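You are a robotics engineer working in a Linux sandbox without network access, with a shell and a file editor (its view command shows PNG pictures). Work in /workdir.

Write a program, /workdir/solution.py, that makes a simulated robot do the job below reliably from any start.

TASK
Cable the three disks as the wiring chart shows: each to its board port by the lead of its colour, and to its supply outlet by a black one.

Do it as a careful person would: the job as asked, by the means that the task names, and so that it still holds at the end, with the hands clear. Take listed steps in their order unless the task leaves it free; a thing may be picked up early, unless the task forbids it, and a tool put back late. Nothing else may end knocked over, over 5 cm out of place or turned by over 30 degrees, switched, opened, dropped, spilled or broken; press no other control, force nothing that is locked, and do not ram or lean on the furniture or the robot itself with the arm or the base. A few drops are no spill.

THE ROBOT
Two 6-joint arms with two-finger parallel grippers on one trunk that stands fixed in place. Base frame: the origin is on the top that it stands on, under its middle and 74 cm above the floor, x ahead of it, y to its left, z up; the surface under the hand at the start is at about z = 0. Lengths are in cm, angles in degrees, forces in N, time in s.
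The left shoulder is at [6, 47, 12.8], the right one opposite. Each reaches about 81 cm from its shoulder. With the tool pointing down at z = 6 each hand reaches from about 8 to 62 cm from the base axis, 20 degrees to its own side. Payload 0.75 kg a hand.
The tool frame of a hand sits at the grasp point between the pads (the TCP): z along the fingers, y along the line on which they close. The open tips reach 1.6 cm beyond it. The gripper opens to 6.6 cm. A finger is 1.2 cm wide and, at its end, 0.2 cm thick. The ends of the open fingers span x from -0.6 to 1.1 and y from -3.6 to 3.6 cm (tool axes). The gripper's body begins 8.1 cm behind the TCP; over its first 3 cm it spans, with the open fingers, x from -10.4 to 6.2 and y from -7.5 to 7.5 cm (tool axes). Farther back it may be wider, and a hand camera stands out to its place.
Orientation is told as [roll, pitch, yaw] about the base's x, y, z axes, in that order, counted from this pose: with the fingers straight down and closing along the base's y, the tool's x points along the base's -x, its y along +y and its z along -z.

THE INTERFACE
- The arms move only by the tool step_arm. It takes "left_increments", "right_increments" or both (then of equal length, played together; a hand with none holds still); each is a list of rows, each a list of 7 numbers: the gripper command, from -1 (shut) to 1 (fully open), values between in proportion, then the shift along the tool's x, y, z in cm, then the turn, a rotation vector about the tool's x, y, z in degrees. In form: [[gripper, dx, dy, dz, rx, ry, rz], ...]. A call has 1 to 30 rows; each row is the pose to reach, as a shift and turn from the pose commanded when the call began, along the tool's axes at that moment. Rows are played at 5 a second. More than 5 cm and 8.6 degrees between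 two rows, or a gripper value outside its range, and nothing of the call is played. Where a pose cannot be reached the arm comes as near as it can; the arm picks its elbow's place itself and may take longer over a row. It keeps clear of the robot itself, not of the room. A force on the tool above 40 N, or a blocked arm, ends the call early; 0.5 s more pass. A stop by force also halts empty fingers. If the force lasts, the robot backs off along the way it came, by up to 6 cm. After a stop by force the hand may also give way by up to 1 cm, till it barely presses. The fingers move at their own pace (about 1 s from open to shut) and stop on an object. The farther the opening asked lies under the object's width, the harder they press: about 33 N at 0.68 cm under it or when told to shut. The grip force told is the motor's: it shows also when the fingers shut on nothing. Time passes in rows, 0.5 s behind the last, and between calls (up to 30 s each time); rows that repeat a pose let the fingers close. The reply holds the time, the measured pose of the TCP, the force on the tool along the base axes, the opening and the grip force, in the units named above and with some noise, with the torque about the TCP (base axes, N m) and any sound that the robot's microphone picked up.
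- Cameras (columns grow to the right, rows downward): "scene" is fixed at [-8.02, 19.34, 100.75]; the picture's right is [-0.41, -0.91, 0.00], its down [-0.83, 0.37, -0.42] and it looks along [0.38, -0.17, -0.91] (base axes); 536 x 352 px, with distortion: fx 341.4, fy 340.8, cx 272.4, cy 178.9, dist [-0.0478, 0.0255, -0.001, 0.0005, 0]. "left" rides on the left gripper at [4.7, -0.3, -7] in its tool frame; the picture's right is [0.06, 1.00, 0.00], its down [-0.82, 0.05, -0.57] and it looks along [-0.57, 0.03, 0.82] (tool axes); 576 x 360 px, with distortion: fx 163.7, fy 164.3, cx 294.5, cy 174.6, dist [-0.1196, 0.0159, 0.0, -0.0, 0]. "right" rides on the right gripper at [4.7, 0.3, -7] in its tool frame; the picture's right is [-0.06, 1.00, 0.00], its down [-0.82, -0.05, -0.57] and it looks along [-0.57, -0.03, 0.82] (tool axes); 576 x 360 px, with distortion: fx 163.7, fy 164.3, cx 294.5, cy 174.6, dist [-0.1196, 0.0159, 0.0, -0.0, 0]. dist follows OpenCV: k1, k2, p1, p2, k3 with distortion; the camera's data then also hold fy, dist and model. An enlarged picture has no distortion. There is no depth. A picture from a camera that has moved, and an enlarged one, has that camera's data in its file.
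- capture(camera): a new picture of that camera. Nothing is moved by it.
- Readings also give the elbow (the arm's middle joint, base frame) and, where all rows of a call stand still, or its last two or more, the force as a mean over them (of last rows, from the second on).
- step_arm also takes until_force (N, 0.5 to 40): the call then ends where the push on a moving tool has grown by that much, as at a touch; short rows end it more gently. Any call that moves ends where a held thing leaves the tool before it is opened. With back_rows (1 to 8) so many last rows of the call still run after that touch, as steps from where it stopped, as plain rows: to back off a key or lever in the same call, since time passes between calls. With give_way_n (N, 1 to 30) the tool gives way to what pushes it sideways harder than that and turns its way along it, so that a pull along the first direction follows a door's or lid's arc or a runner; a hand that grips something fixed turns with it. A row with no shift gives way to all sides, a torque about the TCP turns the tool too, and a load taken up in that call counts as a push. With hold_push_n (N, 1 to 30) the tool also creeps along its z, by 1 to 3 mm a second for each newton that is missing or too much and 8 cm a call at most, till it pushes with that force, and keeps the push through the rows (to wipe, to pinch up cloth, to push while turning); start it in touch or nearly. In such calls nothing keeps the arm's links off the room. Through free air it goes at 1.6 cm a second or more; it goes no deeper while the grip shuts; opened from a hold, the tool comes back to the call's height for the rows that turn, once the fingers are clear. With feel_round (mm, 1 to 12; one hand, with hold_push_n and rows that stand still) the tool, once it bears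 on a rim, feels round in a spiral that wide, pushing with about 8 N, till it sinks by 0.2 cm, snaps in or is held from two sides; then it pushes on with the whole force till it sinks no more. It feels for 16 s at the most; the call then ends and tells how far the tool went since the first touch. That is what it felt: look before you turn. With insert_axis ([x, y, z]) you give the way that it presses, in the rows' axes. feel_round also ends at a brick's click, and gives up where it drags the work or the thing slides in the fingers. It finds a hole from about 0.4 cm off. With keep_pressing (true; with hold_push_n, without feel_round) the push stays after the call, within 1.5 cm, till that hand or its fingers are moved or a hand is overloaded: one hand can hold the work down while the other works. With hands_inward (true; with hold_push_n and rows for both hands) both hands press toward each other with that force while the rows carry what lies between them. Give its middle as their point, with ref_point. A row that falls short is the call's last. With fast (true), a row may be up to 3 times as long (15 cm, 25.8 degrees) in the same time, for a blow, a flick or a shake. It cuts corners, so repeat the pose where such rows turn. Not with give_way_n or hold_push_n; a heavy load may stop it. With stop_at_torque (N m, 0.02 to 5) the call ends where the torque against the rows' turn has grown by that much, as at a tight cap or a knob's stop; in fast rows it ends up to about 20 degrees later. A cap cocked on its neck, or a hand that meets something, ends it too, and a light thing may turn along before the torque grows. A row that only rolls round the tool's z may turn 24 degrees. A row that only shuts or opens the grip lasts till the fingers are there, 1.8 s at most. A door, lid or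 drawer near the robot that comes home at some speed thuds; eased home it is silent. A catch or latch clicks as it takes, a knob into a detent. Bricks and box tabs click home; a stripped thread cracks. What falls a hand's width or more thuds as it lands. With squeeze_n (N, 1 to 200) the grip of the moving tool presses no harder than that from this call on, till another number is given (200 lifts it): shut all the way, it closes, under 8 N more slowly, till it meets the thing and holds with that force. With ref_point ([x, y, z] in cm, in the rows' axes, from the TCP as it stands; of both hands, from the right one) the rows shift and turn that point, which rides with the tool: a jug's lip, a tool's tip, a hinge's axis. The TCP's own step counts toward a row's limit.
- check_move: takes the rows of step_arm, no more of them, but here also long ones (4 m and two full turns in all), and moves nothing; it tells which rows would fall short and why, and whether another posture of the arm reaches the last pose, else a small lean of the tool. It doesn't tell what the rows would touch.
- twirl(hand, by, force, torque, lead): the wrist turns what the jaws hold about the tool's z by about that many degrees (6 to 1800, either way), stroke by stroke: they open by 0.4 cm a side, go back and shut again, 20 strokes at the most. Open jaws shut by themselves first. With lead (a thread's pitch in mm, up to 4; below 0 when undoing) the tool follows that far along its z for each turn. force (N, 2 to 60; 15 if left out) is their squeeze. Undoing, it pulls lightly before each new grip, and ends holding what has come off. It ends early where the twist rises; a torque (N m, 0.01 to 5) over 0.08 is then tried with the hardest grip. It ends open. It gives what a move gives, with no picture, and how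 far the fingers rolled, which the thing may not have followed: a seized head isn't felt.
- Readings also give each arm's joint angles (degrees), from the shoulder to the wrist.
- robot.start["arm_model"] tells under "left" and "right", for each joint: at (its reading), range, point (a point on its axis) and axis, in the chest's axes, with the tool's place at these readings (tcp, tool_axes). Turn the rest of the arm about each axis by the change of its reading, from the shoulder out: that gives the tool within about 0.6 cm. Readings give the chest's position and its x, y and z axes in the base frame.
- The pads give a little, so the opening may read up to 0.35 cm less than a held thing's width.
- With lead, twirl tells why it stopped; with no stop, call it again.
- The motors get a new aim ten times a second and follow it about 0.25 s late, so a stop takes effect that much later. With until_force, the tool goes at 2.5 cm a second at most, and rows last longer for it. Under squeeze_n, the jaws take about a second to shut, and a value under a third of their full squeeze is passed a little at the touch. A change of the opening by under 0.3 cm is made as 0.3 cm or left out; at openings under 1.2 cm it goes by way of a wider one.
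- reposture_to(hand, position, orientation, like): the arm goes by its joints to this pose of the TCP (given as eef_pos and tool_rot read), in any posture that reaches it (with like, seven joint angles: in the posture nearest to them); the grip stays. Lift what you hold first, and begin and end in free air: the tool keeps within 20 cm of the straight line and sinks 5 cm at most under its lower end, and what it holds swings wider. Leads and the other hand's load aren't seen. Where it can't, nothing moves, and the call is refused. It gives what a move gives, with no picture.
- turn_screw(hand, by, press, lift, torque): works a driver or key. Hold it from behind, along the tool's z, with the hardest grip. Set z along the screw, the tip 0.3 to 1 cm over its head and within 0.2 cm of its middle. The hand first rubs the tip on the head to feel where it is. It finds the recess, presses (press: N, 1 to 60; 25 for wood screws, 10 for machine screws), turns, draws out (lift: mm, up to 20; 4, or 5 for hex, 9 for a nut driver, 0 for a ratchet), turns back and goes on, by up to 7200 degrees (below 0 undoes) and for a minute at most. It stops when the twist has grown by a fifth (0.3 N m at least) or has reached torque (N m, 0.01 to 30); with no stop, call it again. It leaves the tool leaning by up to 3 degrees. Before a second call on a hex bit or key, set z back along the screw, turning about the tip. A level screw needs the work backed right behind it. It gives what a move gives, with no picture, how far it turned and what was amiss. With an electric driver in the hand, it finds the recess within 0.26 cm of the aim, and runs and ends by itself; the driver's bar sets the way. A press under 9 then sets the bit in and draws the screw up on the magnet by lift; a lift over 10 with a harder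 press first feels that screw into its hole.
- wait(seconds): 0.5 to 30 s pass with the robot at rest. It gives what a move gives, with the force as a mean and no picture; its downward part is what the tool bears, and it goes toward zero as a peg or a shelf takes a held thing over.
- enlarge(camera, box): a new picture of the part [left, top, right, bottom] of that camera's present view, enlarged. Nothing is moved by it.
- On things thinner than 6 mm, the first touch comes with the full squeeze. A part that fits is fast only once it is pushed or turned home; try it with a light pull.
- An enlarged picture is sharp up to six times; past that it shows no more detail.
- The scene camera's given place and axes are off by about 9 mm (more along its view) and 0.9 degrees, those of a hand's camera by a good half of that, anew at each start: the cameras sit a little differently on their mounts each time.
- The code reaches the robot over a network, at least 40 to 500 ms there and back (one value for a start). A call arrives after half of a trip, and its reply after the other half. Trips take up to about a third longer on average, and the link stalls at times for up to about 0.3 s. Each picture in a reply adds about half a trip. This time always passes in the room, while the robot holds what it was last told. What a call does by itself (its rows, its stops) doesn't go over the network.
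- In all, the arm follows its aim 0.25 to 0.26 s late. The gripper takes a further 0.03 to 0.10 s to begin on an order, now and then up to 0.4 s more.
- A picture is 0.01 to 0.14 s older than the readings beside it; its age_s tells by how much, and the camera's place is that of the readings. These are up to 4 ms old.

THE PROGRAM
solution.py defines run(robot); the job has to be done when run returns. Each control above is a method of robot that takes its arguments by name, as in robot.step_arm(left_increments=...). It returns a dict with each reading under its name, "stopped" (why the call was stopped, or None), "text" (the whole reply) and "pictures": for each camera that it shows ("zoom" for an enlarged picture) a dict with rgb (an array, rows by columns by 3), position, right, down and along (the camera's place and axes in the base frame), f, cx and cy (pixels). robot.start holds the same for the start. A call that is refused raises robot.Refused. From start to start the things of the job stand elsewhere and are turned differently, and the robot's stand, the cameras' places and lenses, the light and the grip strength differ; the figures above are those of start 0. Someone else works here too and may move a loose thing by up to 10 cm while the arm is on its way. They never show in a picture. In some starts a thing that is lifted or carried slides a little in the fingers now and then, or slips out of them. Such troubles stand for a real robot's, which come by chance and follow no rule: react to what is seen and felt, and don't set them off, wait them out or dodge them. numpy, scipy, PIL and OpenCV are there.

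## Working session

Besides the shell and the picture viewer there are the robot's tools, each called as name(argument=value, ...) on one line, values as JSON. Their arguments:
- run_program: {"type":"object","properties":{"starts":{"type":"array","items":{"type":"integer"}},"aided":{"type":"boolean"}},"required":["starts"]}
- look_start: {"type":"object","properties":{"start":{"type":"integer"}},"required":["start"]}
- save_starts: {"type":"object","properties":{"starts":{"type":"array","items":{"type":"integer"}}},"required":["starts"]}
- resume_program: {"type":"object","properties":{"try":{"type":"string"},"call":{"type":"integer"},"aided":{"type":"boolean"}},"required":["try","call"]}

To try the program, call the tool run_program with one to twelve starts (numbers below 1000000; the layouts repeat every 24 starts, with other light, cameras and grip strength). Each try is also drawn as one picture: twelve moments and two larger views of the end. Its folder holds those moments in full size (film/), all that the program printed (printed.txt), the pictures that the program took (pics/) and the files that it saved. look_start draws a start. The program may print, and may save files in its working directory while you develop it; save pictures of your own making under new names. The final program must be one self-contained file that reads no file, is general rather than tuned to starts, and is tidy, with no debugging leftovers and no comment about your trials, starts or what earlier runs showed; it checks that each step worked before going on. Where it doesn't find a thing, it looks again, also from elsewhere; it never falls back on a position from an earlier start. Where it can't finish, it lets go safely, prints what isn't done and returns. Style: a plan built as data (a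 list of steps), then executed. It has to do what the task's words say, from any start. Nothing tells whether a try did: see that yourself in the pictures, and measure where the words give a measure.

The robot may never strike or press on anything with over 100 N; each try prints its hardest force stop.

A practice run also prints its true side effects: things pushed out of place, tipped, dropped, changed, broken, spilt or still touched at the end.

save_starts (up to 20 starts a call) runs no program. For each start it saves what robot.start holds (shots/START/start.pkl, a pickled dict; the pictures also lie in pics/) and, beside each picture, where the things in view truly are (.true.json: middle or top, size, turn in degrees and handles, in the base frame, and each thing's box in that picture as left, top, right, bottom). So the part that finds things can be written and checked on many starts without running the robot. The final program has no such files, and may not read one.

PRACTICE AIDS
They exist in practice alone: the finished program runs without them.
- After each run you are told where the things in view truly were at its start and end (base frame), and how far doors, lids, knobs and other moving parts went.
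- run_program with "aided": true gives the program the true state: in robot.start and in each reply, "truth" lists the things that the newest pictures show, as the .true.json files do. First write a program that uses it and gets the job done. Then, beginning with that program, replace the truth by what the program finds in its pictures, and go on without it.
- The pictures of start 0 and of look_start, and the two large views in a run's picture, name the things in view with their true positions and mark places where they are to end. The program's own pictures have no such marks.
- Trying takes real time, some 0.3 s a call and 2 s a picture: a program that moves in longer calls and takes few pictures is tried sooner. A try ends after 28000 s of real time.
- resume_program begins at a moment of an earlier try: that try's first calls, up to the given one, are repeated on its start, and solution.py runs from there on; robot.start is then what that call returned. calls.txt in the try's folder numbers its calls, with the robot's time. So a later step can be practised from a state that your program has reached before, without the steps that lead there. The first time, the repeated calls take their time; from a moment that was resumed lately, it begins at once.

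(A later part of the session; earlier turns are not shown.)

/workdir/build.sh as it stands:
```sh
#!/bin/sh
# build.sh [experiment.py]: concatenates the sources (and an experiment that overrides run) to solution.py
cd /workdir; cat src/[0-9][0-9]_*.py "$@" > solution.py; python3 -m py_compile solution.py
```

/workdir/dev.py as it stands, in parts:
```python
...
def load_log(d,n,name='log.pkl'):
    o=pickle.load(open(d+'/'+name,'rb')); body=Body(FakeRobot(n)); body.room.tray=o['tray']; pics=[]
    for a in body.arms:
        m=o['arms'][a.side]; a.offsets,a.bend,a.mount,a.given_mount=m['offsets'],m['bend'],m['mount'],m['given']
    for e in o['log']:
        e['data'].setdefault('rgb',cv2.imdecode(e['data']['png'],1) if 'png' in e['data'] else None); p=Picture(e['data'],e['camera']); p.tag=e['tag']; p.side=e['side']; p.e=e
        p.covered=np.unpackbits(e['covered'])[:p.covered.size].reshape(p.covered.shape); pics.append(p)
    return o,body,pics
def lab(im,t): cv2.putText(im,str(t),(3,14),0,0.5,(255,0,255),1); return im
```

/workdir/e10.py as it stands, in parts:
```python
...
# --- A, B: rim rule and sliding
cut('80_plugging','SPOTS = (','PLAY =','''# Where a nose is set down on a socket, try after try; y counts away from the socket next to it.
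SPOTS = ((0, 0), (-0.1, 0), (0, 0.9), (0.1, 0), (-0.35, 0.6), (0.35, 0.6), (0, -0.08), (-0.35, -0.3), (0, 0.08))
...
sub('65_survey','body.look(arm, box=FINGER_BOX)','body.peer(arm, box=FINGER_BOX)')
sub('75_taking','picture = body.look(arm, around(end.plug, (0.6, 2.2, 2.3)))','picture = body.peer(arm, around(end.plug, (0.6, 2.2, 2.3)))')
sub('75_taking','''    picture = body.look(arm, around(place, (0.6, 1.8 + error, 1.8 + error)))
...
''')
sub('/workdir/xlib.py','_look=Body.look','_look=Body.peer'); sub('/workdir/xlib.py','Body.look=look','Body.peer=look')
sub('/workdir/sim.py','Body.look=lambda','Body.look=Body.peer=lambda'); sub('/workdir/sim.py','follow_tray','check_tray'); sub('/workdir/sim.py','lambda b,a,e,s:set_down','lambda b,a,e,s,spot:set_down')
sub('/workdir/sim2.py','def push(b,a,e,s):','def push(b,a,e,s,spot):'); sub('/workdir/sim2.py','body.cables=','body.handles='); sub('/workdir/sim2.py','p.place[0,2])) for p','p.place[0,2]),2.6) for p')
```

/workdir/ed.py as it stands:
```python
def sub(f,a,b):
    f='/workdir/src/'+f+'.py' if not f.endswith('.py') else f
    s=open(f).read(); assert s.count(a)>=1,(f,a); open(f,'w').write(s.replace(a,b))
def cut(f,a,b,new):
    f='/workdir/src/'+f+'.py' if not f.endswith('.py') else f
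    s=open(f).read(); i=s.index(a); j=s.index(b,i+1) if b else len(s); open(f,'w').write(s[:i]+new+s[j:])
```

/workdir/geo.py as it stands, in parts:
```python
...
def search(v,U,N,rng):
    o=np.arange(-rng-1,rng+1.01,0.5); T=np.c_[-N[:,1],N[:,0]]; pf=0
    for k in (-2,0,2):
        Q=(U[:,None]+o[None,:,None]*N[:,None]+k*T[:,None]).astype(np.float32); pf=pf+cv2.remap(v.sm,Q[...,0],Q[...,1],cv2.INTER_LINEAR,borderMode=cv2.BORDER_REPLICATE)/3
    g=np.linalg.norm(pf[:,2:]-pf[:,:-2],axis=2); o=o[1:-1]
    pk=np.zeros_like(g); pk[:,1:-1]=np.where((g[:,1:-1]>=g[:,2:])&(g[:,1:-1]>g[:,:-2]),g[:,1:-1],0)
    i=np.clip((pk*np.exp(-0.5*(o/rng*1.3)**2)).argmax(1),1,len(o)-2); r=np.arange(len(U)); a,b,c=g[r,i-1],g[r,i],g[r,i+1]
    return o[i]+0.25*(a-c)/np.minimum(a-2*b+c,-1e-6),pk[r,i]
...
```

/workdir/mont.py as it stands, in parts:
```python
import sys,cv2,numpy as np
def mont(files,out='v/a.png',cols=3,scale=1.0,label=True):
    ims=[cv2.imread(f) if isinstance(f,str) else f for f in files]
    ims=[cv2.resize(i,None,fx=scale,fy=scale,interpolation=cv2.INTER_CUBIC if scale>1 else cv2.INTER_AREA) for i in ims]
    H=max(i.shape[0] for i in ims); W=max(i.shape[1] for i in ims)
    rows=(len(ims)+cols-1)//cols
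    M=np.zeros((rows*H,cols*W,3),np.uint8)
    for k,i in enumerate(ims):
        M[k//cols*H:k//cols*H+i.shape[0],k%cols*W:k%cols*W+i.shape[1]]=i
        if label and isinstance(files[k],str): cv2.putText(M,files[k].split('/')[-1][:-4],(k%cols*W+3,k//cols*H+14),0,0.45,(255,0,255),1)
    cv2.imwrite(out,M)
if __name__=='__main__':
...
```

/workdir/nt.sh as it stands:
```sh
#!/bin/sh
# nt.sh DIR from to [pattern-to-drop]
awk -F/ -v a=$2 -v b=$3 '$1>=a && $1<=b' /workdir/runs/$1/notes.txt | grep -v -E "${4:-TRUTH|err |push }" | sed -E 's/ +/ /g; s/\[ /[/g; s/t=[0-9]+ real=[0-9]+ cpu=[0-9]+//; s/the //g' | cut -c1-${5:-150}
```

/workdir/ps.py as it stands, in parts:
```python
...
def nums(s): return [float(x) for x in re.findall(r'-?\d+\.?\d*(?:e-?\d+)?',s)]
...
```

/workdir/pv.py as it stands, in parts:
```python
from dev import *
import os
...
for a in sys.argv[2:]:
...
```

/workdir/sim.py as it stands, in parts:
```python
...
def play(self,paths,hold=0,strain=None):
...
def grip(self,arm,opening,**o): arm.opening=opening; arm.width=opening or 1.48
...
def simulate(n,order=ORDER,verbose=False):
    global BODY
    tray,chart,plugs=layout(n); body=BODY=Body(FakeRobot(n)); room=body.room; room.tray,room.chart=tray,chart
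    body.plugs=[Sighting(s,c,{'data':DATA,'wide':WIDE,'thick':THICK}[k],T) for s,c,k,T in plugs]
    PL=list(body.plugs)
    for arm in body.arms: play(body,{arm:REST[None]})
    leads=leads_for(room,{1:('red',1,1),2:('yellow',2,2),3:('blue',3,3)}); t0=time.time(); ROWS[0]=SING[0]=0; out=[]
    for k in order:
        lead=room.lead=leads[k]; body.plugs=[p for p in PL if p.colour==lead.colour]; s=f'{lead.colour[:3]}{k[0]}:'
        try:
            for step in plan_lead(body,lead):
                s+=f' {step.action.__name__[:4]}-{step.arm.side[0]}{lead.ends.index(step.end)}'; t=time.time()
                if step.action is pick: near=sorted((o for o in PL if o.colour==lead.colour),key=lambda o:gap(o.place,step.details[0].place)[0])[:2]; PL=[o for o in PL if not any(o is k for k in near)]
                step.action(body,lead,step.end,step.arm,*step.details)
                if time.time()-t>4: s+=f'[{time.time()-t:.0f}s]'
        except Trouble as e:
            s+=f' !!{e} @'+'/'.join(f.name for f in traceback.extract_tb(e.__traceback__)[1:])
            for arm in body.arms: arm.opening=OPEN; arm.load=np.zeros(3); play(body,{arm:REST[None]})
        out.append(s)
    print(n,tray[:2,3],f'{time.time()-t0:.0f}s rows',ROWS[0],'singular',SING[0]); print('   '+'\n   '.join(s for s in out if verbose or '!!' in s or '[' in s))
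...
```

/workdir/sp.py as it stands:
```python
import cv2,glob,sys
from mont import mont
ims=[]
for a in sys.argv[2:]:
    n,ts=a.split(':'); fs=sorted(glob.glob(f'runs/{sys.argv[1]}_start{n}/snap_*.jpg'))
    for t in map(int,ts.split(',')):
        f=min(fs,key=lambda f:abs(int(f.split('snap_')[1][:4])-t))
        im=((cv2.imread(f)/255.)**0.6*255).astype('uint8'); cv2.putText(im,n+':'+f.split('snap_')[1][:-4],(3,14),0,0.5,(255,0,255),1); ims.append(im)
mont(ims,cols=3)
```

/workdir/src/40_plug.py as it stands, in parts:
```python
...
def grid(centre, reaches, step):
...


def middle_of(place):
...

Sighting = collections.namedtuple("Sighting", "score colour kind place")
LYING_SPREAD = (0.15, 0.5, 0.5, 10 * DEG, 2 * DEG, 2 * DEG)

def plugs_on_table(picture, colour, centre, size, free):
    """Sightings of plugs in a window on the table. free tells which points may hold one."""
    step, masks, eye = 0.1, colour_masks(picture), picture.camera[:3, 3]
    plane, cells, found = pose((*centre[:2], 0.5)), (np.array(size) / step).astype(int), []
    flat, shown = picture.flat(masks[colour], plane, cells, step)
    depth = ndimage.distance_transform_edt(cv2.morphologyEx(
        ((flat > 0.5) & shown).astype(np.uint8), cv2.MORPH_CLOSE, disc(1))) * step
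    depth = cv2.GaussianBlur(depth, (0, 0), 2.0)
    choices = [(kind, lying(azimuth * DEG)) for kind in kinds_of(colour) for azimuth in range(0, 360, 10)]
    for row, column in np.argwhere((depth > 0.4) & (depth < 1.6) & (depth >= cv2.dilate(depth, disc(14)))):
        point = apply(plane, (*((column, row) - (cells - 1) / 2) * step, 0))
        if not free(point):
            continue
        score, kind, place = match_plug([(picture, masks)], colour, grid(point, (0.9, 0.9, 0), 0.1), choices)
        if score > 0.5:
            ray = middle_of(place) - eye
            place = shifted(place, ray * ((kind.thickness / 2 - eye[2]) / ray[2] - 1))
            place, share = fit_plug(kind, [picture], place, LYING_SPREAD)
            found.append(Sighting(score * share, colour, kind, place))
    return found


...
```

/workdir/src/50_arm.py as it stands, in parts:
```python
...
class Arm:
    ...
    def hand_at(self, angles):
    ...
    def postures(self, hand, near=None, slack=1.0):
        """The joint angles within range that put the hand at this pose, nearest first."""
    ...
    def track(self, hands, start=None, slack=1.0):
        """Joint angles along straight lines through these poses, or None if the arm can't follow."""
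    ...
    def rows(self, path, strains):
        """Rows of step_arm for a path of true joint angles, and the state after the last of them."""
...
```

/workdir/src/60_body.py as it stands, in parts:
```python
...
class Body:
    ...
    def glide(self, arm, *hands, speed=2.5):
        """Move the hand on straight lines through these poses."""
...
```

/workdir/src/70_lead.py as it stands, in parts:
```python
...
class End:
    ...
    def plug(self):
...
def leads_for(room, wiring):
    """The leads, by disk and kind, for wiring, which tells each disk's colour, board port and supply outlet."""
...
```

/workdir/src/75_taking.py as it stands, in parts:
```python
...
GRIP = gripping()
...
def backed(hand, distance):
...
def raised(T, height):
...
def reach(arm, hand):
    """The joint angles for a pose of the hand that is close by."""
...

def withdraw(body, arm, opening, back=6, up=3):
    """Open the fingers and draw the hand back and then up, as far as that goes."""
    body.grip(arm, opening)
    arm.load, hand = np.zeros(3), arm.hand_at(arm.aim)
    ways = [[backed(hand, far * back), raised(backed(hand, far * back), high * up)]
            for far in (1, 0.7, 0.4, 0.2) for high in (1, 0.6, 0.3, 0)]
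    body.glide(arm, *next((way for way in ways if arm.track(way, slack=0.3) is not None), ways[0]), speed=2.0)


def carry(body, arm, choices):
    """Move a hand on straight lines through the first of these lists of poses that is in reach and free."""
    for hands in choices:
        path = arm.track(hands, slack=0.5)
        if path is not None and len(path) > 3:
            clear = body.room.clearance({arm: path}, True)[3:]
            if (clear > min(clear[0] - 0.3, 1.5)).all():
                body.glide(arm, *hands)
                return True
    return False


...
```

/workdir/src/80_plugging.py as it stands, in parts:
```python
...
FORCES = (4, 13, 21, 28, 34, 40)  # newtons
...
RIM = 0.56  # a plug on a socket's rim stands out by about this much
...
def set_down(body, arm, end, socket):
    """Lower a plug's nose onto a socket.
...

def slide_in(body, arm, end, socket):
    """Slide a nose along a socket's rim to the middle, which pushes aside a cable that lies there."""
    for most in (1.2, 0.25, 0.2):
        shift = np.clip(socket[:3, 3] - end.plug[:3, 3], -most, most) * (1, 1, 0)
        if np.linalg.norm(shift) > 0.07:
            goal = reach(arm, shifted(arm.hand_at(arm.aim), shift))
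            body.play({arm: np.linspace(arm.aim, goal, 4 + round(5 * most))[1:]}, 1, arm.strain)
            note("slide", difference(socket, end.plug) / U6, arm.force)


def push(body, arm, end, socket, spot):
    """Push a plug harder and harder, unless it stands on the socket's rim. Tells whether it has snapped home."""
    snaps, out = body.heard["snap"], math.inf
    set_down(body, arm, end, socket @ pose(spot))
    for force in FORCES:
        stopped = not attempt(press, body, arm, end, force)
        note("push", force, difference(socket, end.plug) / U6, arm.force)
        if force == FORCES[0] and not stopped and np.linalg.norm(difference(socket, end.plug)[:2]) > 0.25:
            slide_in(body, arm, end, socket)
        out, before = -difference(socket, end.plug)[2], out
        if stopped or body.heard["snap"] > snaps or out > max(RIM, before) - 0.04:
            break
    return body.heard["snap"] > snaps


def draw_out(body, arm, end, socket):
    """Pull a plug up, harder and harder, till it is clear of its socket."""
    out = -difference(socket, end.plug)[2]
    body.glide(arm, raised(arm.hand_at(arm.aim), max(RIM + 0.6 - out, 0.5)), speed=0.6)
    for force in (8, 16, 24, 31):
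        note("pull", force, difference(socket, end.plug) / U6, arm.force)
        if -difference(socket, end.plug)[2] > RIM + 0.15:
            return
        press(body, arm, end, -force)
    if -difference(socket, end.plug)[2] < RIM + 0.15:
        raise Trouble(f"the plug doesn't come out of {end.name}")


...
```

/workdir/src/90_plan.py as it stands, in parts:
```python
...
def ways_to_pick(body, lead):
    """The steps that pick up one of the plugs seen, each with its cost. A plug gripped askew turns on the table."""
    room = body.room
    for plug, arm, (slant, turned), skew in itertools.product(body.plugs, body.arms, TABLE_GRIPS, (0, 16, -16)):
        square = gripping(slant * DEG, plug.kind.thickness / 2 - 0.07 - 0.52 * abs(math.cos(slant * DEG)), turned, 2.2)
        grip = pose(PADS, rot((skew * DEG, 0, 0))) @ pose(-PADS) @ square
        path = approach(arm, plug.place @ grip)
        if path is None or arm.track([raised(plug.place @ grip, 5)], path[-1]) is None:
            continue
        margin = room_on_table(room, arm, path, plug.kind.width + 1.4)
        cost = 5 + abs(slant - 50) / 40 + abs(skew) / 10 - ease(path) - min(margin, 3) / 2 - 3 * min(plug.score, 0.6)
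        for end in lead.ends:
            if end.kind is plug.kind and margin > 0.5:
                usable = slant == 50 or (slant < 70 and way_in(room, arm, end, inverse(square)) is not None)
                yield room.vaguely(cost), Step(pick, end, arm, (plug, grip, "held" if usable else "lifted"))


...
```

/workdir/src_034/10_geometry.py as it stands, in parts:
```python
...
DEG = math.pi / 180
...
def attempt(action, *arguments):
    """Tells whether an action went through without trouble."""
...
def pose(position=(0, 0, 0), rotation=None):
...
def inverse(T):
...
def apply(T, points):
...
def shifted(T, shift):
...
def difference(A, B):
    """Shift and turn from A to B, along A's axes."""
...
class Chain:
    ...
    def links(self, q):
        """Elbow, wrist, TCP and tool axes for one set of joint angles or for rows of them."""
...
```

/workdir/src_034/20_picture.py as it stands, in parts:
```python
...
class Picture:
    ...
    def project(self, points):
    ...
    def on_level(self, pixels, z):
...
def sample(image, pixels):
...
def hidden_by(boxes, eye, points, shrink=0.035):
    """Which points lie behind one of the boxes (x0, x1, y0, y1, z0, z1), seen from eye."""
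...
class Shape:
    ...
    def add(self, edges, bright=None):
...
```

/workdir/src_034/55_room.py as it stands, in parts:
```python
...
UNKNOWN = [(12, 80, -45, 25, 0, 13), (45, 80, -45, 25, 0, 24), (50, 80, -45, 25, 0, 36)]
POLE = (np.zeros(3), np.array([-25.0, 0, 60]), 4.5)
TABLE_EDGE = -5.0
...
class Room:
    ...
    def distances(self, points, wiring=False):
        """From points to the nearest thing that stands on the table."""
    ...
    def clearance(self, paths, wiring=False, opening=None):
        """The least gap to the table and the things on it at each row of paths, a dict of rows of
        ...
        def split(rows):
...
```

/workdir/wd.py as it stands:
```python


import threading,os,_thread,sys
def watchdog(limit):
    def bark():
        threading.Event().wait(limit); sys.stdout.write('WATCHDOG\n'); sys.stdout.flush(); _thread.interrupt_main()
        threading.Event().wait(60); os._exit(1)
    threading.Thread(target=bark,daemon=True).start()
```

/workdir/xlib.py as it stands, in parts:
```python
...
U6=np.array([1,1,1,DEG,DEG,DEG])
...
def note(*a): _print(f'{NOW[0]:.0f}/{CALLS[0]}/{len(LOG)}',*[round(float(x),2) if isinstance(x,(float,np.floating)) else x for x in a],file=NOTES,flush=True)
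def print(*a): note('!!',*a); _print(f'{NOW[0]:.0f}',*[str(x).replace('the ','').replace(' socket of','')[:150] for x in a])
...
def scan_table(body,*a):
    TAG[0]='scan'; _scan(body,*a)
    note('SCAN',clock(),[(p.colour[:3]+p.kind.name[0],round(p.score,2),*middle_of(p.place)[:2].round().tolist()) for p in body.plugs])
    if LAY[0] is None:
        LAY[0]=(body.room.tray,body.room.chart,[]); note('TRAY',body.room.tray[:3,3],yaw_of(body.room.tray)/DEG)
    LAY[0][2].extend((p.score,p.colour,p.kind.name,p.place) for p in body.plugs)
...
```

```bash
cd /workdir && cat > ps2.py <<'E'
import re,glob,sys
from ps import nums
for f in sorted(glob.glob(f'runs/{sys.argv[1]}_start*/notes.txt'),key=lambda f:int(re.search(r'start(\d+)',f)[1])):
    n=re.search(r'start(\d+)',f)[1]; rows=[]
    for l in open(f):
        h,_,s=l.partition(' '); v=nums(s)
        if s.startswith('PLUG_IN'): name=s.split()[1][0]+' '+re.sub(r'the |socket of |board |supply |disk ','',' '.join(s.split(' t=')[0].split()[2:-1]))
        elif s.startswith('hold'): sw=v[6]
        elif s.startswith('spot'): rows.append(f"{n} {h.split('/')[0]} {name} sw{sw:.0f} ({v[0]},{v[1]})")
        elif s.startswith('push'): rows[-1]+=f" p{v[0]:.0f}:{v[1]*100:.0f},{v[2]*100:.0f},{-v[3]*100:.0f}" if v[0]<14 else f" {-v[3]*100:.0f}"
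        elif s.startswith('slide'): rows[-1]+=f" s:{v[0]*100:.0f},{v[1]*100:.0f},{-v[2]*100:.0f}"
        elif s.startswith('heard: snap'): rows[-1]+=' SNAP'
    for r in rows:
        if len(sys.argv)<3 or 'SNAP' not in r or '(0.0,0.0)' not in r: print(r)
E
python3 ps2.py 035
```

```text
1 203 r data 2 sw0 (0.0,0.9) p4:0,92,68 s:12,38,69 s:13,21,68 s:12,21,69 p13:11,21,67
1 224 r data 2 sw-2 (-0.35,0.6) p4:-47,68,64 s:-7,34,64 s:6,11,60 s:-1,-1,48 p13:1,-1,30
1 247 r data 2 sw-5 (0.35,0.6) p4:26,66,69 s:31,61,70 s:33,47,71 s:32,47,71 p13:33,46,70
1 268 r data 2 sw0 (-0.35,-0.3) p4:-45,-24,66 s:-28,-34,65 s:-29,-33,65 s:-17,-30,65 p13:-18,-31,64
1 289 r data 2 sw-0 (0.0,0.0) p4:-6,-2,50 SNAP p13:-7,-5,8
1 321 l port 2 sw3 (0.0,0.9) p4:-6,93,63 s:-8,73,60 s:-9,50,58 s:-10,42,59 p13:-10,41,57
1 343 l port 2 sw1 (-0.35,0.6) p4:-33,61,62 s:-31,60,62 s:-31,59,62 s:-6,35,58 p13:-6,34,58
1 364 l port 2 sw-0 (0.35,0.6) p4:18,43,61 s:18,43,61 s:3,28,60 s:-3,2,50 p13:-5,2,38
1 386 l port 2 sw0 (-0.35,-0.3) p4:-39,-32,62 s:-27,-20,63 s:-14,1,55 s:-10,3,56 p13:5,8,50
1 408 l port 2 sw-5 (0.0,0.0) p4:1,-2,57 p13:0,-1,40 27 20 SNAP -10
3 266 r data 2 sw0 (0.0,0.9) p4:-3,89,69 s:13,41,69 s:15,26,70 s:12,20,68 p13:0,1,51
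3 288 r data 2 sw-1 (-0.35,0.6) p4:-42,53,67 s:-12,29,68 s:-8,3,60 s:-8,2,60 p13:-6,3,55
3 314 r data 2 sw-1 (0.35,0.6) p4:29,60,65 s:37,50,65 s:38,37,66 s:13,13,67 p13:13,13,64
3 340 r data 2 sw0 (-0.35,-0.3) p4:-41,-36,68 s:-33,-39,68 s:-22,-38,68 s:-22,-36,67 p13:-18,-34,65
3 366 r data 2 sw-3 (0.0,0.0) p4:-14,-1,45 p13:-15,-2,29 11 SNAP -21
3 404 l port 2 sw-0 (0.0,0.9) p4:3,87,57 s:2,61,55 s:-2,28,55 s:-4,21,55 p13:-5,18,54
3 428 l port 2 sw-1 (-0.35,0.6) p4:-47,53,58 s:-46,53,58 s:-45,53,58 s:-29,42,58 p13:-30,42,58
3 455 l port 2 sw-2 (0.35,0.6) p4:29,50,57 s:12,36,55 s:-3,4,35 p13:-5,5,25
3 480 l port 2 sw0 (-0.35,-0.3) p4:-44,-26,58 s:-27,-13,58 s:-11,1,49 s:-11,2,49 p13:-9,1,48
3 506 l port 2 sw-4 (0.0,0.0) p4:-3,-0,51
5 193 r data 2 sw0 (0.0,0.9) p4:-15,87,71 s:16,40,69 s:15,23,69 s:0,-6,60 p13:1,-6,50
5 216 r data 2 sw-1 (-0.35,0.6) p4:-44,73,71 s:-8,29,70 s:-1,-4,55 p13:-2,-6,44
5 232 r data 2 sw-1 (0.35,0.6) p4:30,59,74 s:30,59,73 s:27,42,74 s:27,32,73 p13:26,30,75
5 252 r data 2 sw0 (-0.35,-0.3) p4:-36,-28,75 s:-37,-30,75 s:-37,-30,75 s:-35,-30,74 p13:-35,-30,75
5 270 r data 2 sw-0 (0.0,0.0) p4:-5,-1,58 SNAP p13:-4,-5,17
5 301 l port 2 sw-0 (0.0,0.9) p4:-3,78,59 s:2,72,60 s:3,46,61 s:-1,22,59 p13:-2,22,59
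5 321 l port 2 sw0 (-0.35,0.6) p4:-33,51,61 s:-33,51,61 s:-24,48,60 s:-3,34,61 p13:-2,32,60
5 337 l port 2 sw-0 (0.35,0.6) p4:29,59,60 s:23,44,60 s:11,22,59 s:-2,-3,46 p13:-1,-3,29
5 358 l port 2 sw1 (-0.35,-0.3) p4:-30,-40,61 s:-27,-34,59 s:-13,-1,44 s:-13,-1,44 p13:-12,0,45
5 379 l port 2 sw-0 (0.0,0.0) p4:-4,-1,53 p13:-3,-1,33 SNAP -6
9 196 l data 2 sw-0 (0.0,0.9) p4:-6,87,66 s:-0,49,65 s:10,2,56 s:9,2,55 p13:8,3,31
9 221 l data 2 sw-2 (-0.35,0.6) p4:-40,61,70 s:-40,60,70 s:-11,36,71 s:4,17,69 p13:5,16,68
9 242 l data 2 sw-0 (0.35,0.6) p4:33,58,64 s:24,38,66 s:1,6,52 p13:2,6,37
9 256 l data 2 sw-0 (-0.35,-0.3) p4:-33,-29,65 s:-25,-24,66 s:-14,-5,55 s:-13,-3,54 p13:-5,3,46
9 279 l data 2 sw-5 (0.0,0.0) p4:15,-15,68 p13:14,-15,67
9 294 l data 2 sw1 (-0.1,0.0) p4:-24,-3,57 p13:-21,-3,23 SNAP -2
9 328 r port 2 sw-0 (0.0,0.9) p4:-6,105,62 s:13,42,61 s:-0,0,48 p13:1,-4,40
9 344 r port 2 sw0 (-0.35,0.6) p4:-42,68,61 s:-15,41,60 s:2,1,48 p13:-2,1,36
9 365 r port 2 sw-0 (0.35,0.6) p4:32,58,63 s:33,57,62 s:37,42,61 s:37,28,62 p13:38,26,64
9 387 r port 2 sw-0 (-0.35,-0.3) p4:-42,-27,62 s:-39,-28,61 s:-38,-28,61 s:-4,-1,53 p13:-1,-1,41
9 410 r port 2 sw0 (0.0,0.0) p4:2,1,46 p13:2,-0,45 31 SNAP -4
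16 291 r data 2 sw0 (0.0,0.9) p4:-11,89,72 s:8,55,71 s:8,47,70 s:2,22,70 p13:1,21,71
16 315 r data 2 sw-1 (-0.35,0.6) p4:-49,58,74 s:-6,25,73 s:1,-2,66 p13:4,-4,65
16 337 r data 2 sw-4 (0.35,0.6) p4:17,54,71 s:15,54,70 s:20,51,70 s:2,6,62 p13:5,5,55
16 360 r data 2 sw-3 (-0.35,-0.3) p4:-51,-34,74 s:-29,-33,73 s:5,-8,66 s:4,1,66 p13:3,-1,59
16 381 r data 2 sw-6 (0.0,0.0) p4:-4,4,58 p13:-4,5,49 40 SNAP 10
16 467 r port 2 sw0 (0.0,0.9) p4:-8,91,68 s:3,56,64 s:5,39,65 s:2,23,66 p13:2,21,66
16 490 r port 2 sw0 (-0.35,0.6) p4:-44,67,69 s:-1,4,55 p13:-1,3,53
16 510 r port 2 sw-0 (0.35,0.6) p4:24,76,67
17 207 r data 2 sw-0 (0.0,0.9) p4:-7,94,67 s:28,38,64 s:30,34,67 s:9,-3,60 p13:8,-2,45
17 229 r data 2 sw-3 (-0.35,0.6) p4:-42,61,65 s:-5,28,65 s:-2,2,43 p13:4,-1,39
17 247 r data 2 sw-3 (0.35,0.6) p4:28,71,68 s:36,54,68 s:35,44,68 s:31,38,68 p13:30,38,68
17 271 r data 2 sw1 (-0.35,-0.3) p4:-35,-29,67 s:-30,-31,67 s:-22,-30,67 s:-11,-27,70 p13:-11,-27,69
17 294 r data 2 sw-0 (0.0,0.0) p4:-6,1,51 SNAP p13:-4,-1,-1
17 329 l port 2 sw-0 (0.0,0.9) p4:-5,87,61 s:1,48,59 s:-2,15,61 s:3,-2,54 p13:3,-3,28
17 347 l port 2 sw1 (-0.35,0.6) p4:-29,53,60 s:-29,52,61 s:-30,54,60 s:-21,46,60 p13:-20,45,60
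17 365 l port 2 sw-0 (0.35,0.6) p4:30,59,61 s:23,40,61 s:4,-1,54 p13:5,-5,29
17 385 l port 2 sw0 (-0.35,-0.3) p4:-36,-41,65 s:-18,-22,62 s:-9,-4,52 s:-7,-3,52 p13:2,-2,52
17 407 l port 2 sw-2 (0.0,0.0) p4:2,-2,48 p13:1,-2,23 SNAP -10
```

```bash
cd /workdir && export OMP_NUM_THREADS=1 && ./nt.sh 035_start1 60 200 "TRUTH|close in|at grasp" 120; grep TRUTH runs/035_start1/notes.txt | cut -c1-220 | sed 's/bla:[^ ]* //g; s/red:[^ ]* //g'; ./nt.sh 035_start5 388 420 "TRUTH" 190; ls runs/035_start1 | grep snap; python3 sp.py 035 1:130,180,300
```

```text
92/45/23 SCAN  [('yeld', 0.83, 34.0, 19.0), ('yeld', 0.8, 38.0, 21.0)]
92/45/23 TRAY [31.14 -6.32 0.09] -1.49
92/45/23 PICK left board port 2 23 
104/55/27 hold 1.5 0.95 [0.04 0.01 0.07 -0.09 0.32 0.25] [0.07 -0. -2.16]
137/67/27 TAKE right data socket of disk 2 27 
146/69/27 meeting [10.15 -12. 17. ] -90.0 [84.33 18.79 47.8 10.16 33.96 170.66]
159/74/29 hanging 0.59 [0.35 0.01 -0.51] [0. 0.01 -1. ] 9.48
175/83/32 hold 1.48 0.97 [-0.02 -0. -0.06 -0.21 0.22 -0.14] [-0.39 0.01 -2.24]
175/84/32 PLUG_IN right data socket of disk 2 32 
199/89/32 above [('held', array([8.89, 1.8 , 30.24])), ('held', array([12.89, 19.8 , 25.24]))]
199/90/32 tray 0.81 0.04
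137/67/27 TRUTH yel:7,42,6.2 yel:7,39,38.6 blu:4,35,33.1 blu:9,39,12.5
175/84/32 TRUTH yel:-20,-6,16.4 yel:-20,-12,48.2 blu:-23,-15,42.1 blu:-20,-8,22.3
312/162/42 TRUTH yel:9,2,12.8 yel:13,20,20.1 blu:10,1,6.5 blu:7,3,2.2
441/242/52 TRUTH yel:9,2,12.8 yel:0,8,3.3 blu:10,1,6.5 blu:7,3,2.2
390/226/52 push 4 [-0.04 -0.01 -0.53 0.1 -0.18 0.06] [-1.7 -3.3 9.4]
391/227/52 push 13 [-0.03 -0.01 -0.33 0.15 -0.08 -0.07] [0.1 -4.1 16.8]
393/228/52 heard: snap plug_in
393/228/52 push 21 [0. -0.04 0.06 0.03 0.2 0.25] [-0.5 -11. 20.8]
397/231/52 ASTRAY [('l', array([99., 29., 79., -51., 89., 110.]), array([-2., 4., 5., -1., -6., 4.])), ('r', array([12., -22., 105., 0., 88., 12.]), array([0., -0., -0., -0., -0., 0.]))]
397/231/52 !! yellow lead from data socket of disk 2 to board port 2: left arm hasn't followed
400/235/52 ASTRAY [('l', array([102., 30., 74., -50., 95., 109.]), array([-5., 2., 9., -2., -12., 5.])), ('r', array([12., -22., 105., -0., 88., 12.]), array([0., 0., -0., 0., 0., -0.]))]
400/235/52 !! withdraw: left arm hasn't followed
400/235/52 RESYNC left False [97. 32. 84. -52. 83. 114.] [0. 0. -0. 0. -0. -0.]
400/235/52 !! get_in_step: reposture_to was refused: it found no way there; nothing moved
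409/237/52 RESYNC left False [12. -22. 105. 0. 88. 12.] [-4. -1. 0. 4. -1. -4.]
413/240/52 RESYNC right False [12. -20. 85. -0. 105. 12.] [-0. -1. -0. 0. 1. -0.]
416/242/52 !! Not done: red lead from data socket of disk 1 to board port 1.
416/242/52 !! Not done: black lead from power socket of disk 1 to supply outlet 1.
416/242/52 !! Not done: black lead from power socket of disk 2 to supply outlet 2.
416/242/52 !! Not done: blue lead from data socket of disk 3 to board port 3.
416/242/52 !! Not done: black lead from power socket of disk 3 to supply outlet 3.
416/242/52 !! END  {'snap': 2}
snap_0137_pick.jpg
snap_0175_take.jpg
snap_0312_plug_in.jpg
snap_0441_plug_in.jpg
```

View /workdir/v/a.png

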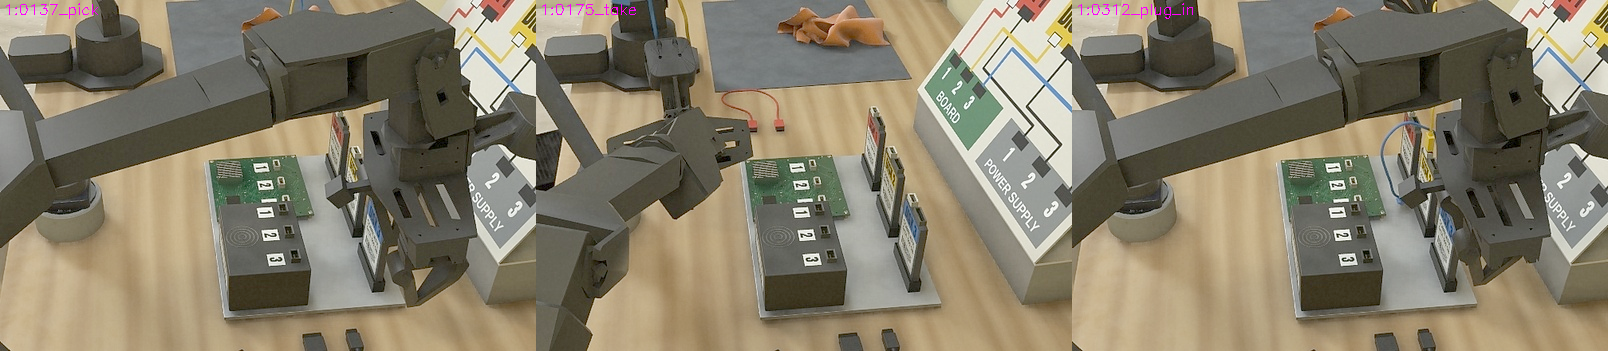

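```bash
cd /workdir && export OMP_NUM_THREADS=1 && SC=0.9 COLS=3 python3 pv.py 035 1:23,24,27 9:23 3:23 17:23; ./nt.sh 035_start3 60 270 "TRUTH|close in|at grasp" 120
```

```text
130/51/25 SCAN  [('yeld', 0.68, 37.0, 13.0), ('yeld', 0.8, 32.0, 14.0)]
130/51/25 TRAY [32.2 -7.34 0.02] -2.99
130/51/25 PICK left board port 2 25 
143/59/28 hold 1.47 1.0 [0.01 -0.01 0.03 0.25 0.43 0.03] [0.01 -0. -2.29]
179/71/28 TAKE right data socket of disk 2 28 
186/72/28 meeting [15.22 -6. 11. ] -90.0 [75.09 1. 97.97 140.73 23.91 39.17]
199/77/30 hanging 0.57 [0.91 0.04 -1.64] [0.17 -0.02 -0.98] -5.81
211/80/30 meeting [15.22 -6. 9. ] -110.81 [69.7 4.02 94.89 116.88 39.89 63.16]
224/85/32 hanging 0.59 [-0.18 -0.21 -0. ] [0.15 -0.07 -0.99] 1.04
237/93/35 hold 1.47 0.96 [-0.01 -0. -0.02 -0.04 -0.46 0.16] [-0.22 0. -1.94]
237/94/35 PLUG_IN right data socket of disk 2 35 
261/98/35 above [('held', array([8.89, 1.8 , 30.24])), ('held', array([9.89, 19.8 , 25.24]))]
261/99/35 tray 0.78 0.03
266/101/36 hold 1.47 1.0 [0. -0. -0. 0.35 0.28 0.24] [-0.21 -0. -1.94]
266/102/37 socket 0.92 [-0.02 -0.04 -0.11 -0.13 -0.09 -0.05]
266/102/37 spot (0, 0.9)
269/103/37 err [-0.03 0.17 0.05 -0.17 -0.11 -0.16]
```

View /workdir/v/a.png

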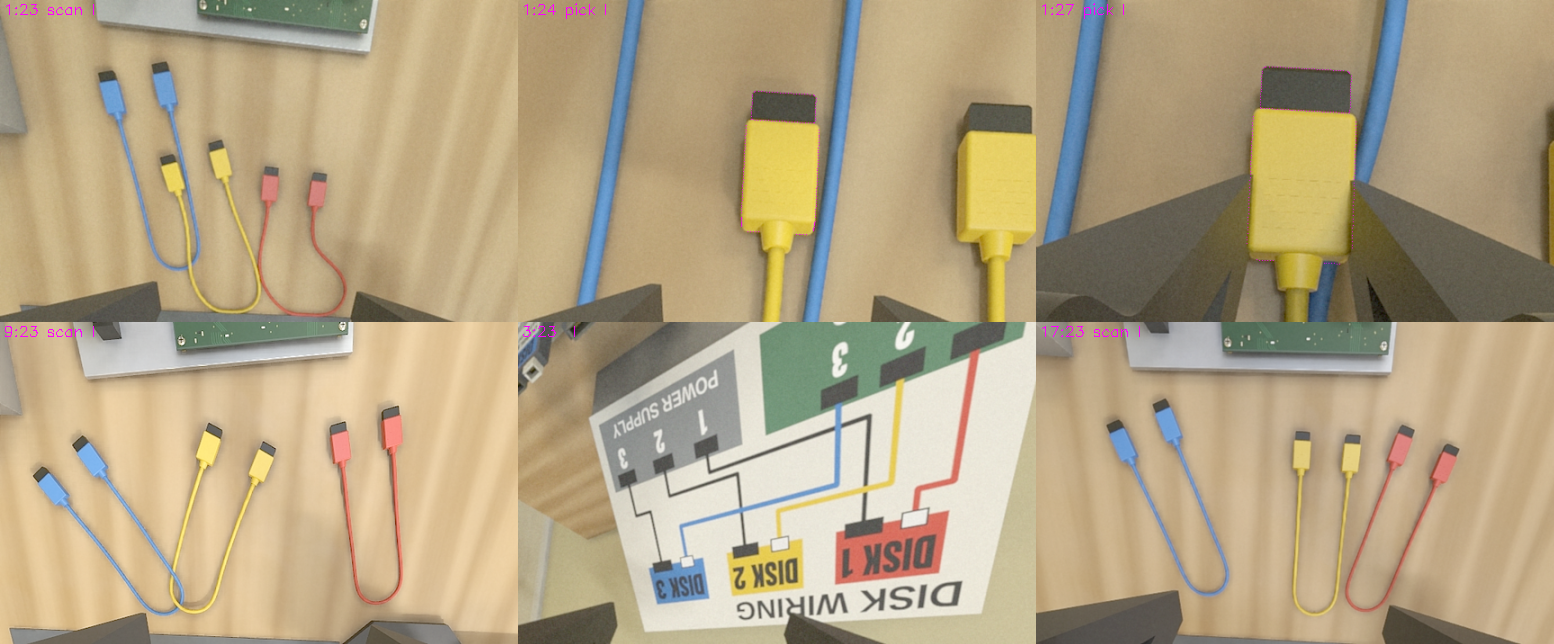

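```bash
cd /workdir && export OMP_NUM_THREADS=1 && cat > t44.py <<'E'
from dev import *
o,b,pics=load_log('runs/035_start5',5); b.room.chart=o['chart']; a=b.left
e=leads_for(b.room,{2:('yellow',2,2)})[2,'data'].ends[1]
h=b.room.tray@e.socket@GRIP; q=a.postures(h)[0]; print(q/DEG, a.offsets/DEG)
p=a.track([backed(h,8),raised(backed(h,8),3)],q,slack=0.3); print(b.room.clearance({a:p},opening=2.2)); print(a.chain.links(p)[1][[0,-1]])
for q in ([99,29,79,-51,89,110],[97,33,84,-52,83,114],[102,30,74,-50,95,109]):
    q=np.array(q)*DEG; print([x.round(1) for x in a.chain.links(q)[:3]],b.room.clearance({a:q+a.offsets},opening=2.2))
E
python3 t44.py; grep -n -E "^(229|230|231|232|233|234|235) " runs/035_start5/calls.txt; ls runs/035_start5 | grep snap;  python3 sp.py 035 5:397,290
```

```text
[ 89.6   33.74  89.13 -52.8   73.   118.72] [-1.55 -0.26  0.11  3.34 -0.19  1.12]
[1.69 2.39 2.89 2.29 1.68 1.07 0.47 1.04 1.62]
[[ 6.33  0.15 18.12]
 [ 0.23 -0.4  26.27]]
[array([ 2.9, 27.5, 36.1]), array([-1.6, -0.7, 26.8]), array([14.3,  0.4, 14.8])] [1.49]
[array([ 3.4, 25.8, 34.7]), array([ 0.1, -0.7, 21.1]), array([16.1,  0.7,  9.1])] [0.83]
[array([ 1.8, 27.2, 35.8]), array([-4.3, -1.2, 28.5]), array([11.7,  0.3, 16.5])] [-0.25]
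229:229 393.9 s step_arm
230:230 395.1 s step_arm
231:231 396.7 s step_arm
232:232 396.7 s enlarge
233:233 398.3 s wait
234:234 399.6 s step_arm
235:235 400.4 s step_arm
snap_0130_pick.jpg
snap_0166_take.jpg
snap_0292_plug_in.jpg
snap_0397_plug_in.jpg
```

View /workdir/v/a.png

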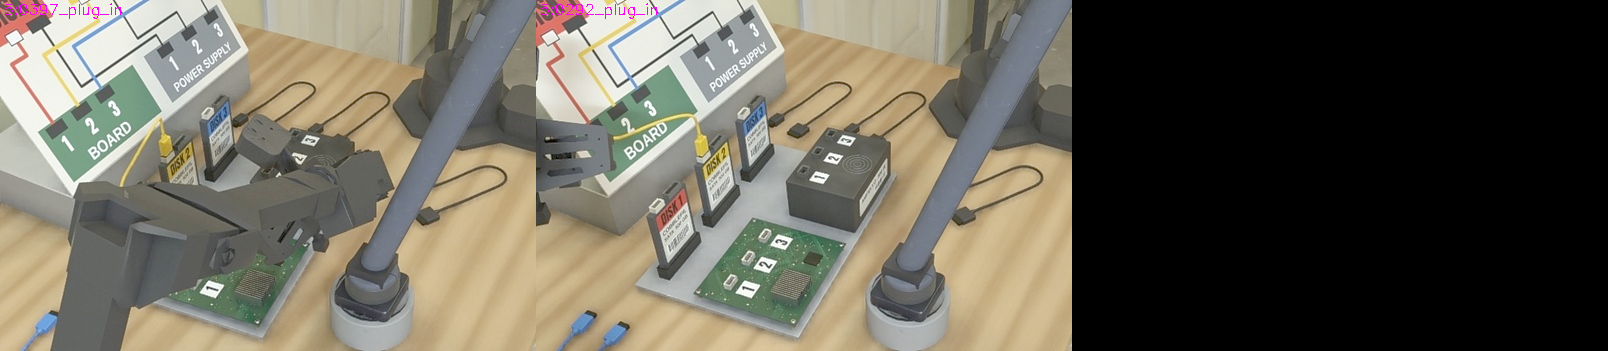

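```bash
cd /workdir && export OMP_NUM_THREADS=1 && cat > e11.py <<'E'
from ed import *
sub('55_room','np.array([-25.0, 0, 60]), 4.5)','np.array([-25.0, 0, 60]), 5.2)')
cut('75_taking','def withdraw(','def carry','''def withdraw(body, arm, opening, back=6, up=3):
    """Open the fingers and draw the hand back and then up, as far as that goes."""
    def free(way):
        path = arm.track(way, slack=0.3)
        if path is None:
            return False
        clear = body.room.clearance({arm: path})
        return clear.min() > min(clear[0] - 0.2, 0.5)

    body.grip(arm, opening)
    arm.load, hand = np.zeros(3), arm.hand_at(arm.aim)
    ways = [[backed(hand, far * back), raised(backed(hand, far * back), high * up)]
            for far in (1, 0.7, 0.4, 0.2) for high in (1, 0.6, 0.3, 0)]
    body.glide(arm, *next(filter(free, ways), ways[-1]), speed=2.0)


''')
cut('80_plugging','def slide_in','def draw_out','''def slide_in(body, arm, end, socket):
    """Slide a nose along a socket's rim to the middle, which pushes aside a cable that lies there."""
    for most in (1.2, 0.25, 0.25, 0.2, 0.15, 0.15, 0.15):
        shift = np.clip(socket[:3, 3] - end.plug[:3, 3], -most, most) * (1, 1, 0)
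        if np.linalg.norm(shift) < 0.12:
            return
        goal = reach(arm, shifted(arm.hand_at(arm.aim), shift))
        body.play({arm: np.linspace(arm.aim, goal, 3 + round(6 * most))[1:]}, 1, arm.strain)
        note("slide", difference(socket, end.plug) / U6, arm.force)


def push(body, arm, end, socket, spot):
    """Push a plug harder and harder, unless it stands on the socket's rim. Tells whether it has snapped home."""
    snaps, before = body.heard["snap"], -math.inf
    set_down(body, arm, end, socket @ pose(spot))
    for force in FORCES:
        stopped = not attempt(press, body, arm, end, force)
        note("push", force, difference(socket, end.plug) / U6, arm.force)
        x, y, depth = difference(socket, end.plug)[:3]
        if stopped or body.heard["snap"] > snaps or depth < min(before, -RIM) + 0.04:
            break
        if force == FORCES[0] and math.hypot(x, y) > 0.25:
            slide_in(body, arm, end, socket)
        before = depth
    return body.heard["snap"] > snaps


''')
sub('40_plug','"score colour kind place")','"score colour kind place crowding")')
sub('40_plug','''def plugs_on_table(''','''def crowding(picture, table, kind, place):
    """How much of the table beside a plug, where a finger goes, is taken by something else."""
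    shares = []
    for side in (1, -1):
        points = grid((0.1 * np.sign(-place[2, 0]), side * (kind.width / 2 + 0.6), -2.6), (0, 0.4, 1.2), 0.1)
        points = points[~hidden_by(kind.boxes, apply(inverse(place), picture.camera[:3, 3]), points, -0.15)]
        shares.append(1 - sample(table, picture.project(apply(place, points))[None]).mean() if len(points) else 0.0)
    return max(shares)


def plugs_on_table(''')
sub('40_plug','Sighting(score * share, colour, kind, place))','Sighting(score * share, colour, kind, place, crowding(picture, masks["table"], kind, place)))')
sub('90_plan','''        for end in lead.ends:
            if end.kind is plug.kind''','''        cost += 30 * np.clip(plug.crowding - 0.1, 0, 0.3)
        for end in lead.ends:
            if end.kind is plug.kind''')
sub('/workdir/sim.py',"[k],T) for s,c,k,T in plugs]","[k],T,0) for s,c,k,T in plugs]"); sub('/workdir/sim2.py',"[k],T) for s,c,k,T in plugs]","[k],T,0) for s,c,k,T in plugs]")
sub('/workdir/xlib.py','round(p.score,2),','round(p.score,2),round(float(p.crowding),2),')
E
python3 e11.py; cat > t45.py <<'E'
from dev import *
ims=[];vals=[]
for d in sorted(glob.glob('runs/03[045]_start*')):
    n=int(d.split('start')[1])
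    try: o,b,pics=load_log(d,n)
    except Exception as ex: continue
    b.room.chart=o['chart']; done=set()
    for p in pics:
        if p.tag=='scan' and p.side not in done:
            done.add(p.side); c=p.on_level(p.size/2,0)
            free=lambda point: point[0]>TABLE_EDGE and b.room.distances(np.linspace(point,p.camera[:3,3],30),True).min()>0
            for col in (('black',) if p.side=='right' else ('red','yellow','blue')):
                for s in plugs_on_table(p,col,c,(40,34),free):
                    if s.score>0.42:
                        vals.append(s.crowding)
                        if s.crowding>0.03:
                            u,v=p.project(middle_of(s.place)); im=cv2.getRectSubPix(np.ascontiguousarray(p.rgb[...,::-1]),(100,100),(float(u),float(v)))
                            ims.append((s.crowding,lab(cv2.resize(im,None,fx=1.5,fy=1.5),f'{n} {s.crowding:.2f}')))
print(len(vals),len(ims)); mont([im for _,im in sorted(ims,key=lambda x:-x[0])][:40],cols=10)
E
python3 t45.py
```

```text
159 25
```

View /workdir/v/a.png

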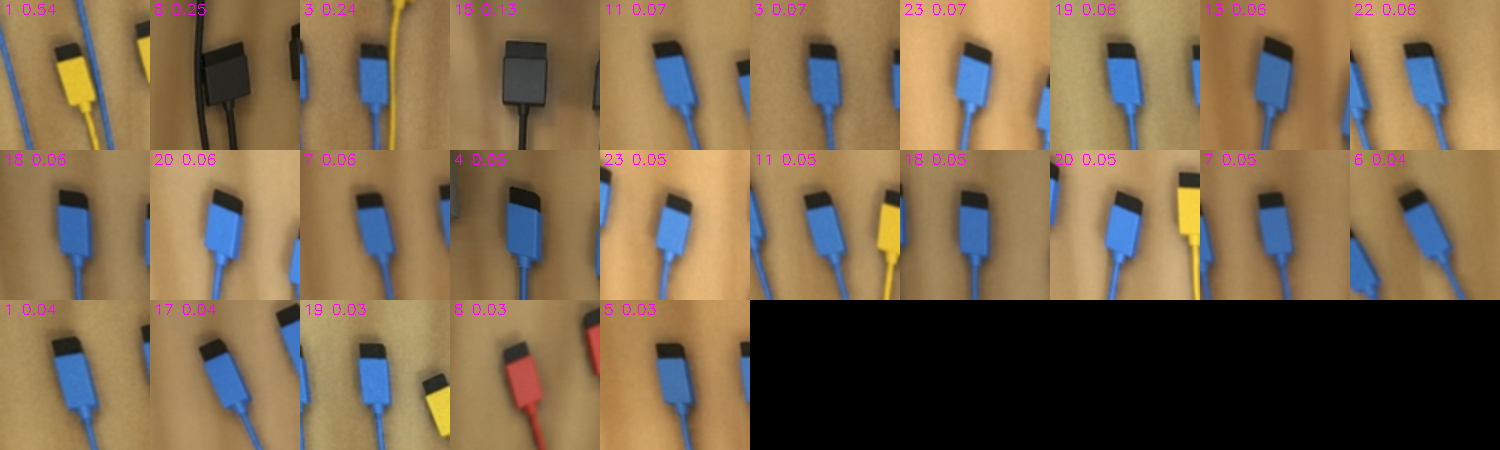

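```bash
cd /workdir && export OMP_NUM_THREADS=1 && python3 - <<'E'
from ed import *
sub('40_plug','(0.1 * np.sign(-place[2, 0]), side','(-0.1, side')
sub('90_plan','30 * np.clip(plug.crowding - 0.1, 0, 0.3)','50 * np.clip(plug.crowding - 0.11, 0, 0.25)')
E
./build.sh wd.py xlib.py && python3 chk.py; (python3 sim.py "(1,2,3,5,9)" > /tmp/a.txt 2>&1 & python3 sim.py "(10,12,14,16,21)" > /tmp/b.txt 2>&1; wait; cat /tmp/a.txt /tmp/b.txt)
```

```text
twice ['refit_plug', 'Body', 'scan_table', 'run', 'os']
undefined ['count', 'side', 'tilt', 'twist', 'x']
unused []
unused methods []
unread attrs []
1 [31.16 -6.34] 22s rows 3236 singular 40
   
2 [28.07 -5.75] 41s rows 3255 singular 56
   yel2: pick-l1 take-r0 !!the right arm can't get at the hanging plug @take/find_in_reach
   bla2: pick-r1 take-l0[13s] plug-l0 plug-r1
3 [32.22 -7.33] 29s rows 3722 singular 50
   
5 [23.01 -6.41] 23s rows 2861 singular 33
   bla1: !!there is no way to fit it @plan_lead
   red1: pick-l0 take-r1[5s] plug-l0 plug-r1
9 [29.4 -0.8] 19s rows 2780 singular 39
   yel2: pick-l0 take-r1 !!the hanging plug is nowhere to be seen @take/find_in_reach/find_hanging
   bla1: !!there is no way to fit it @plan_lead
   red1: pick-l0 take-r1 plug-l0[5s] plug-r1
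10 [32.59 -4.7 ] 17s rows 2552 singular 33
   bla1: !!there is no way to fit it @plan_lead
12 [33.52 -6.96] 18s rows 2709 singular 32
   bla1: !!there is no way to fit it @plan_lead
14 [28.43  0.17] 17s rows 2923 singular 46
   bla1: !!there is no way to fit it @plan_lead
16 [ 28.24 -26.62] 23s rows 3746 singular 46
   bla1: !!there is no way to fit it @plan_lead
21 [26.35 -6.33] 19s rows 2757 singular 26
   bla1: !!there is no way to fit it @plan_lead
```

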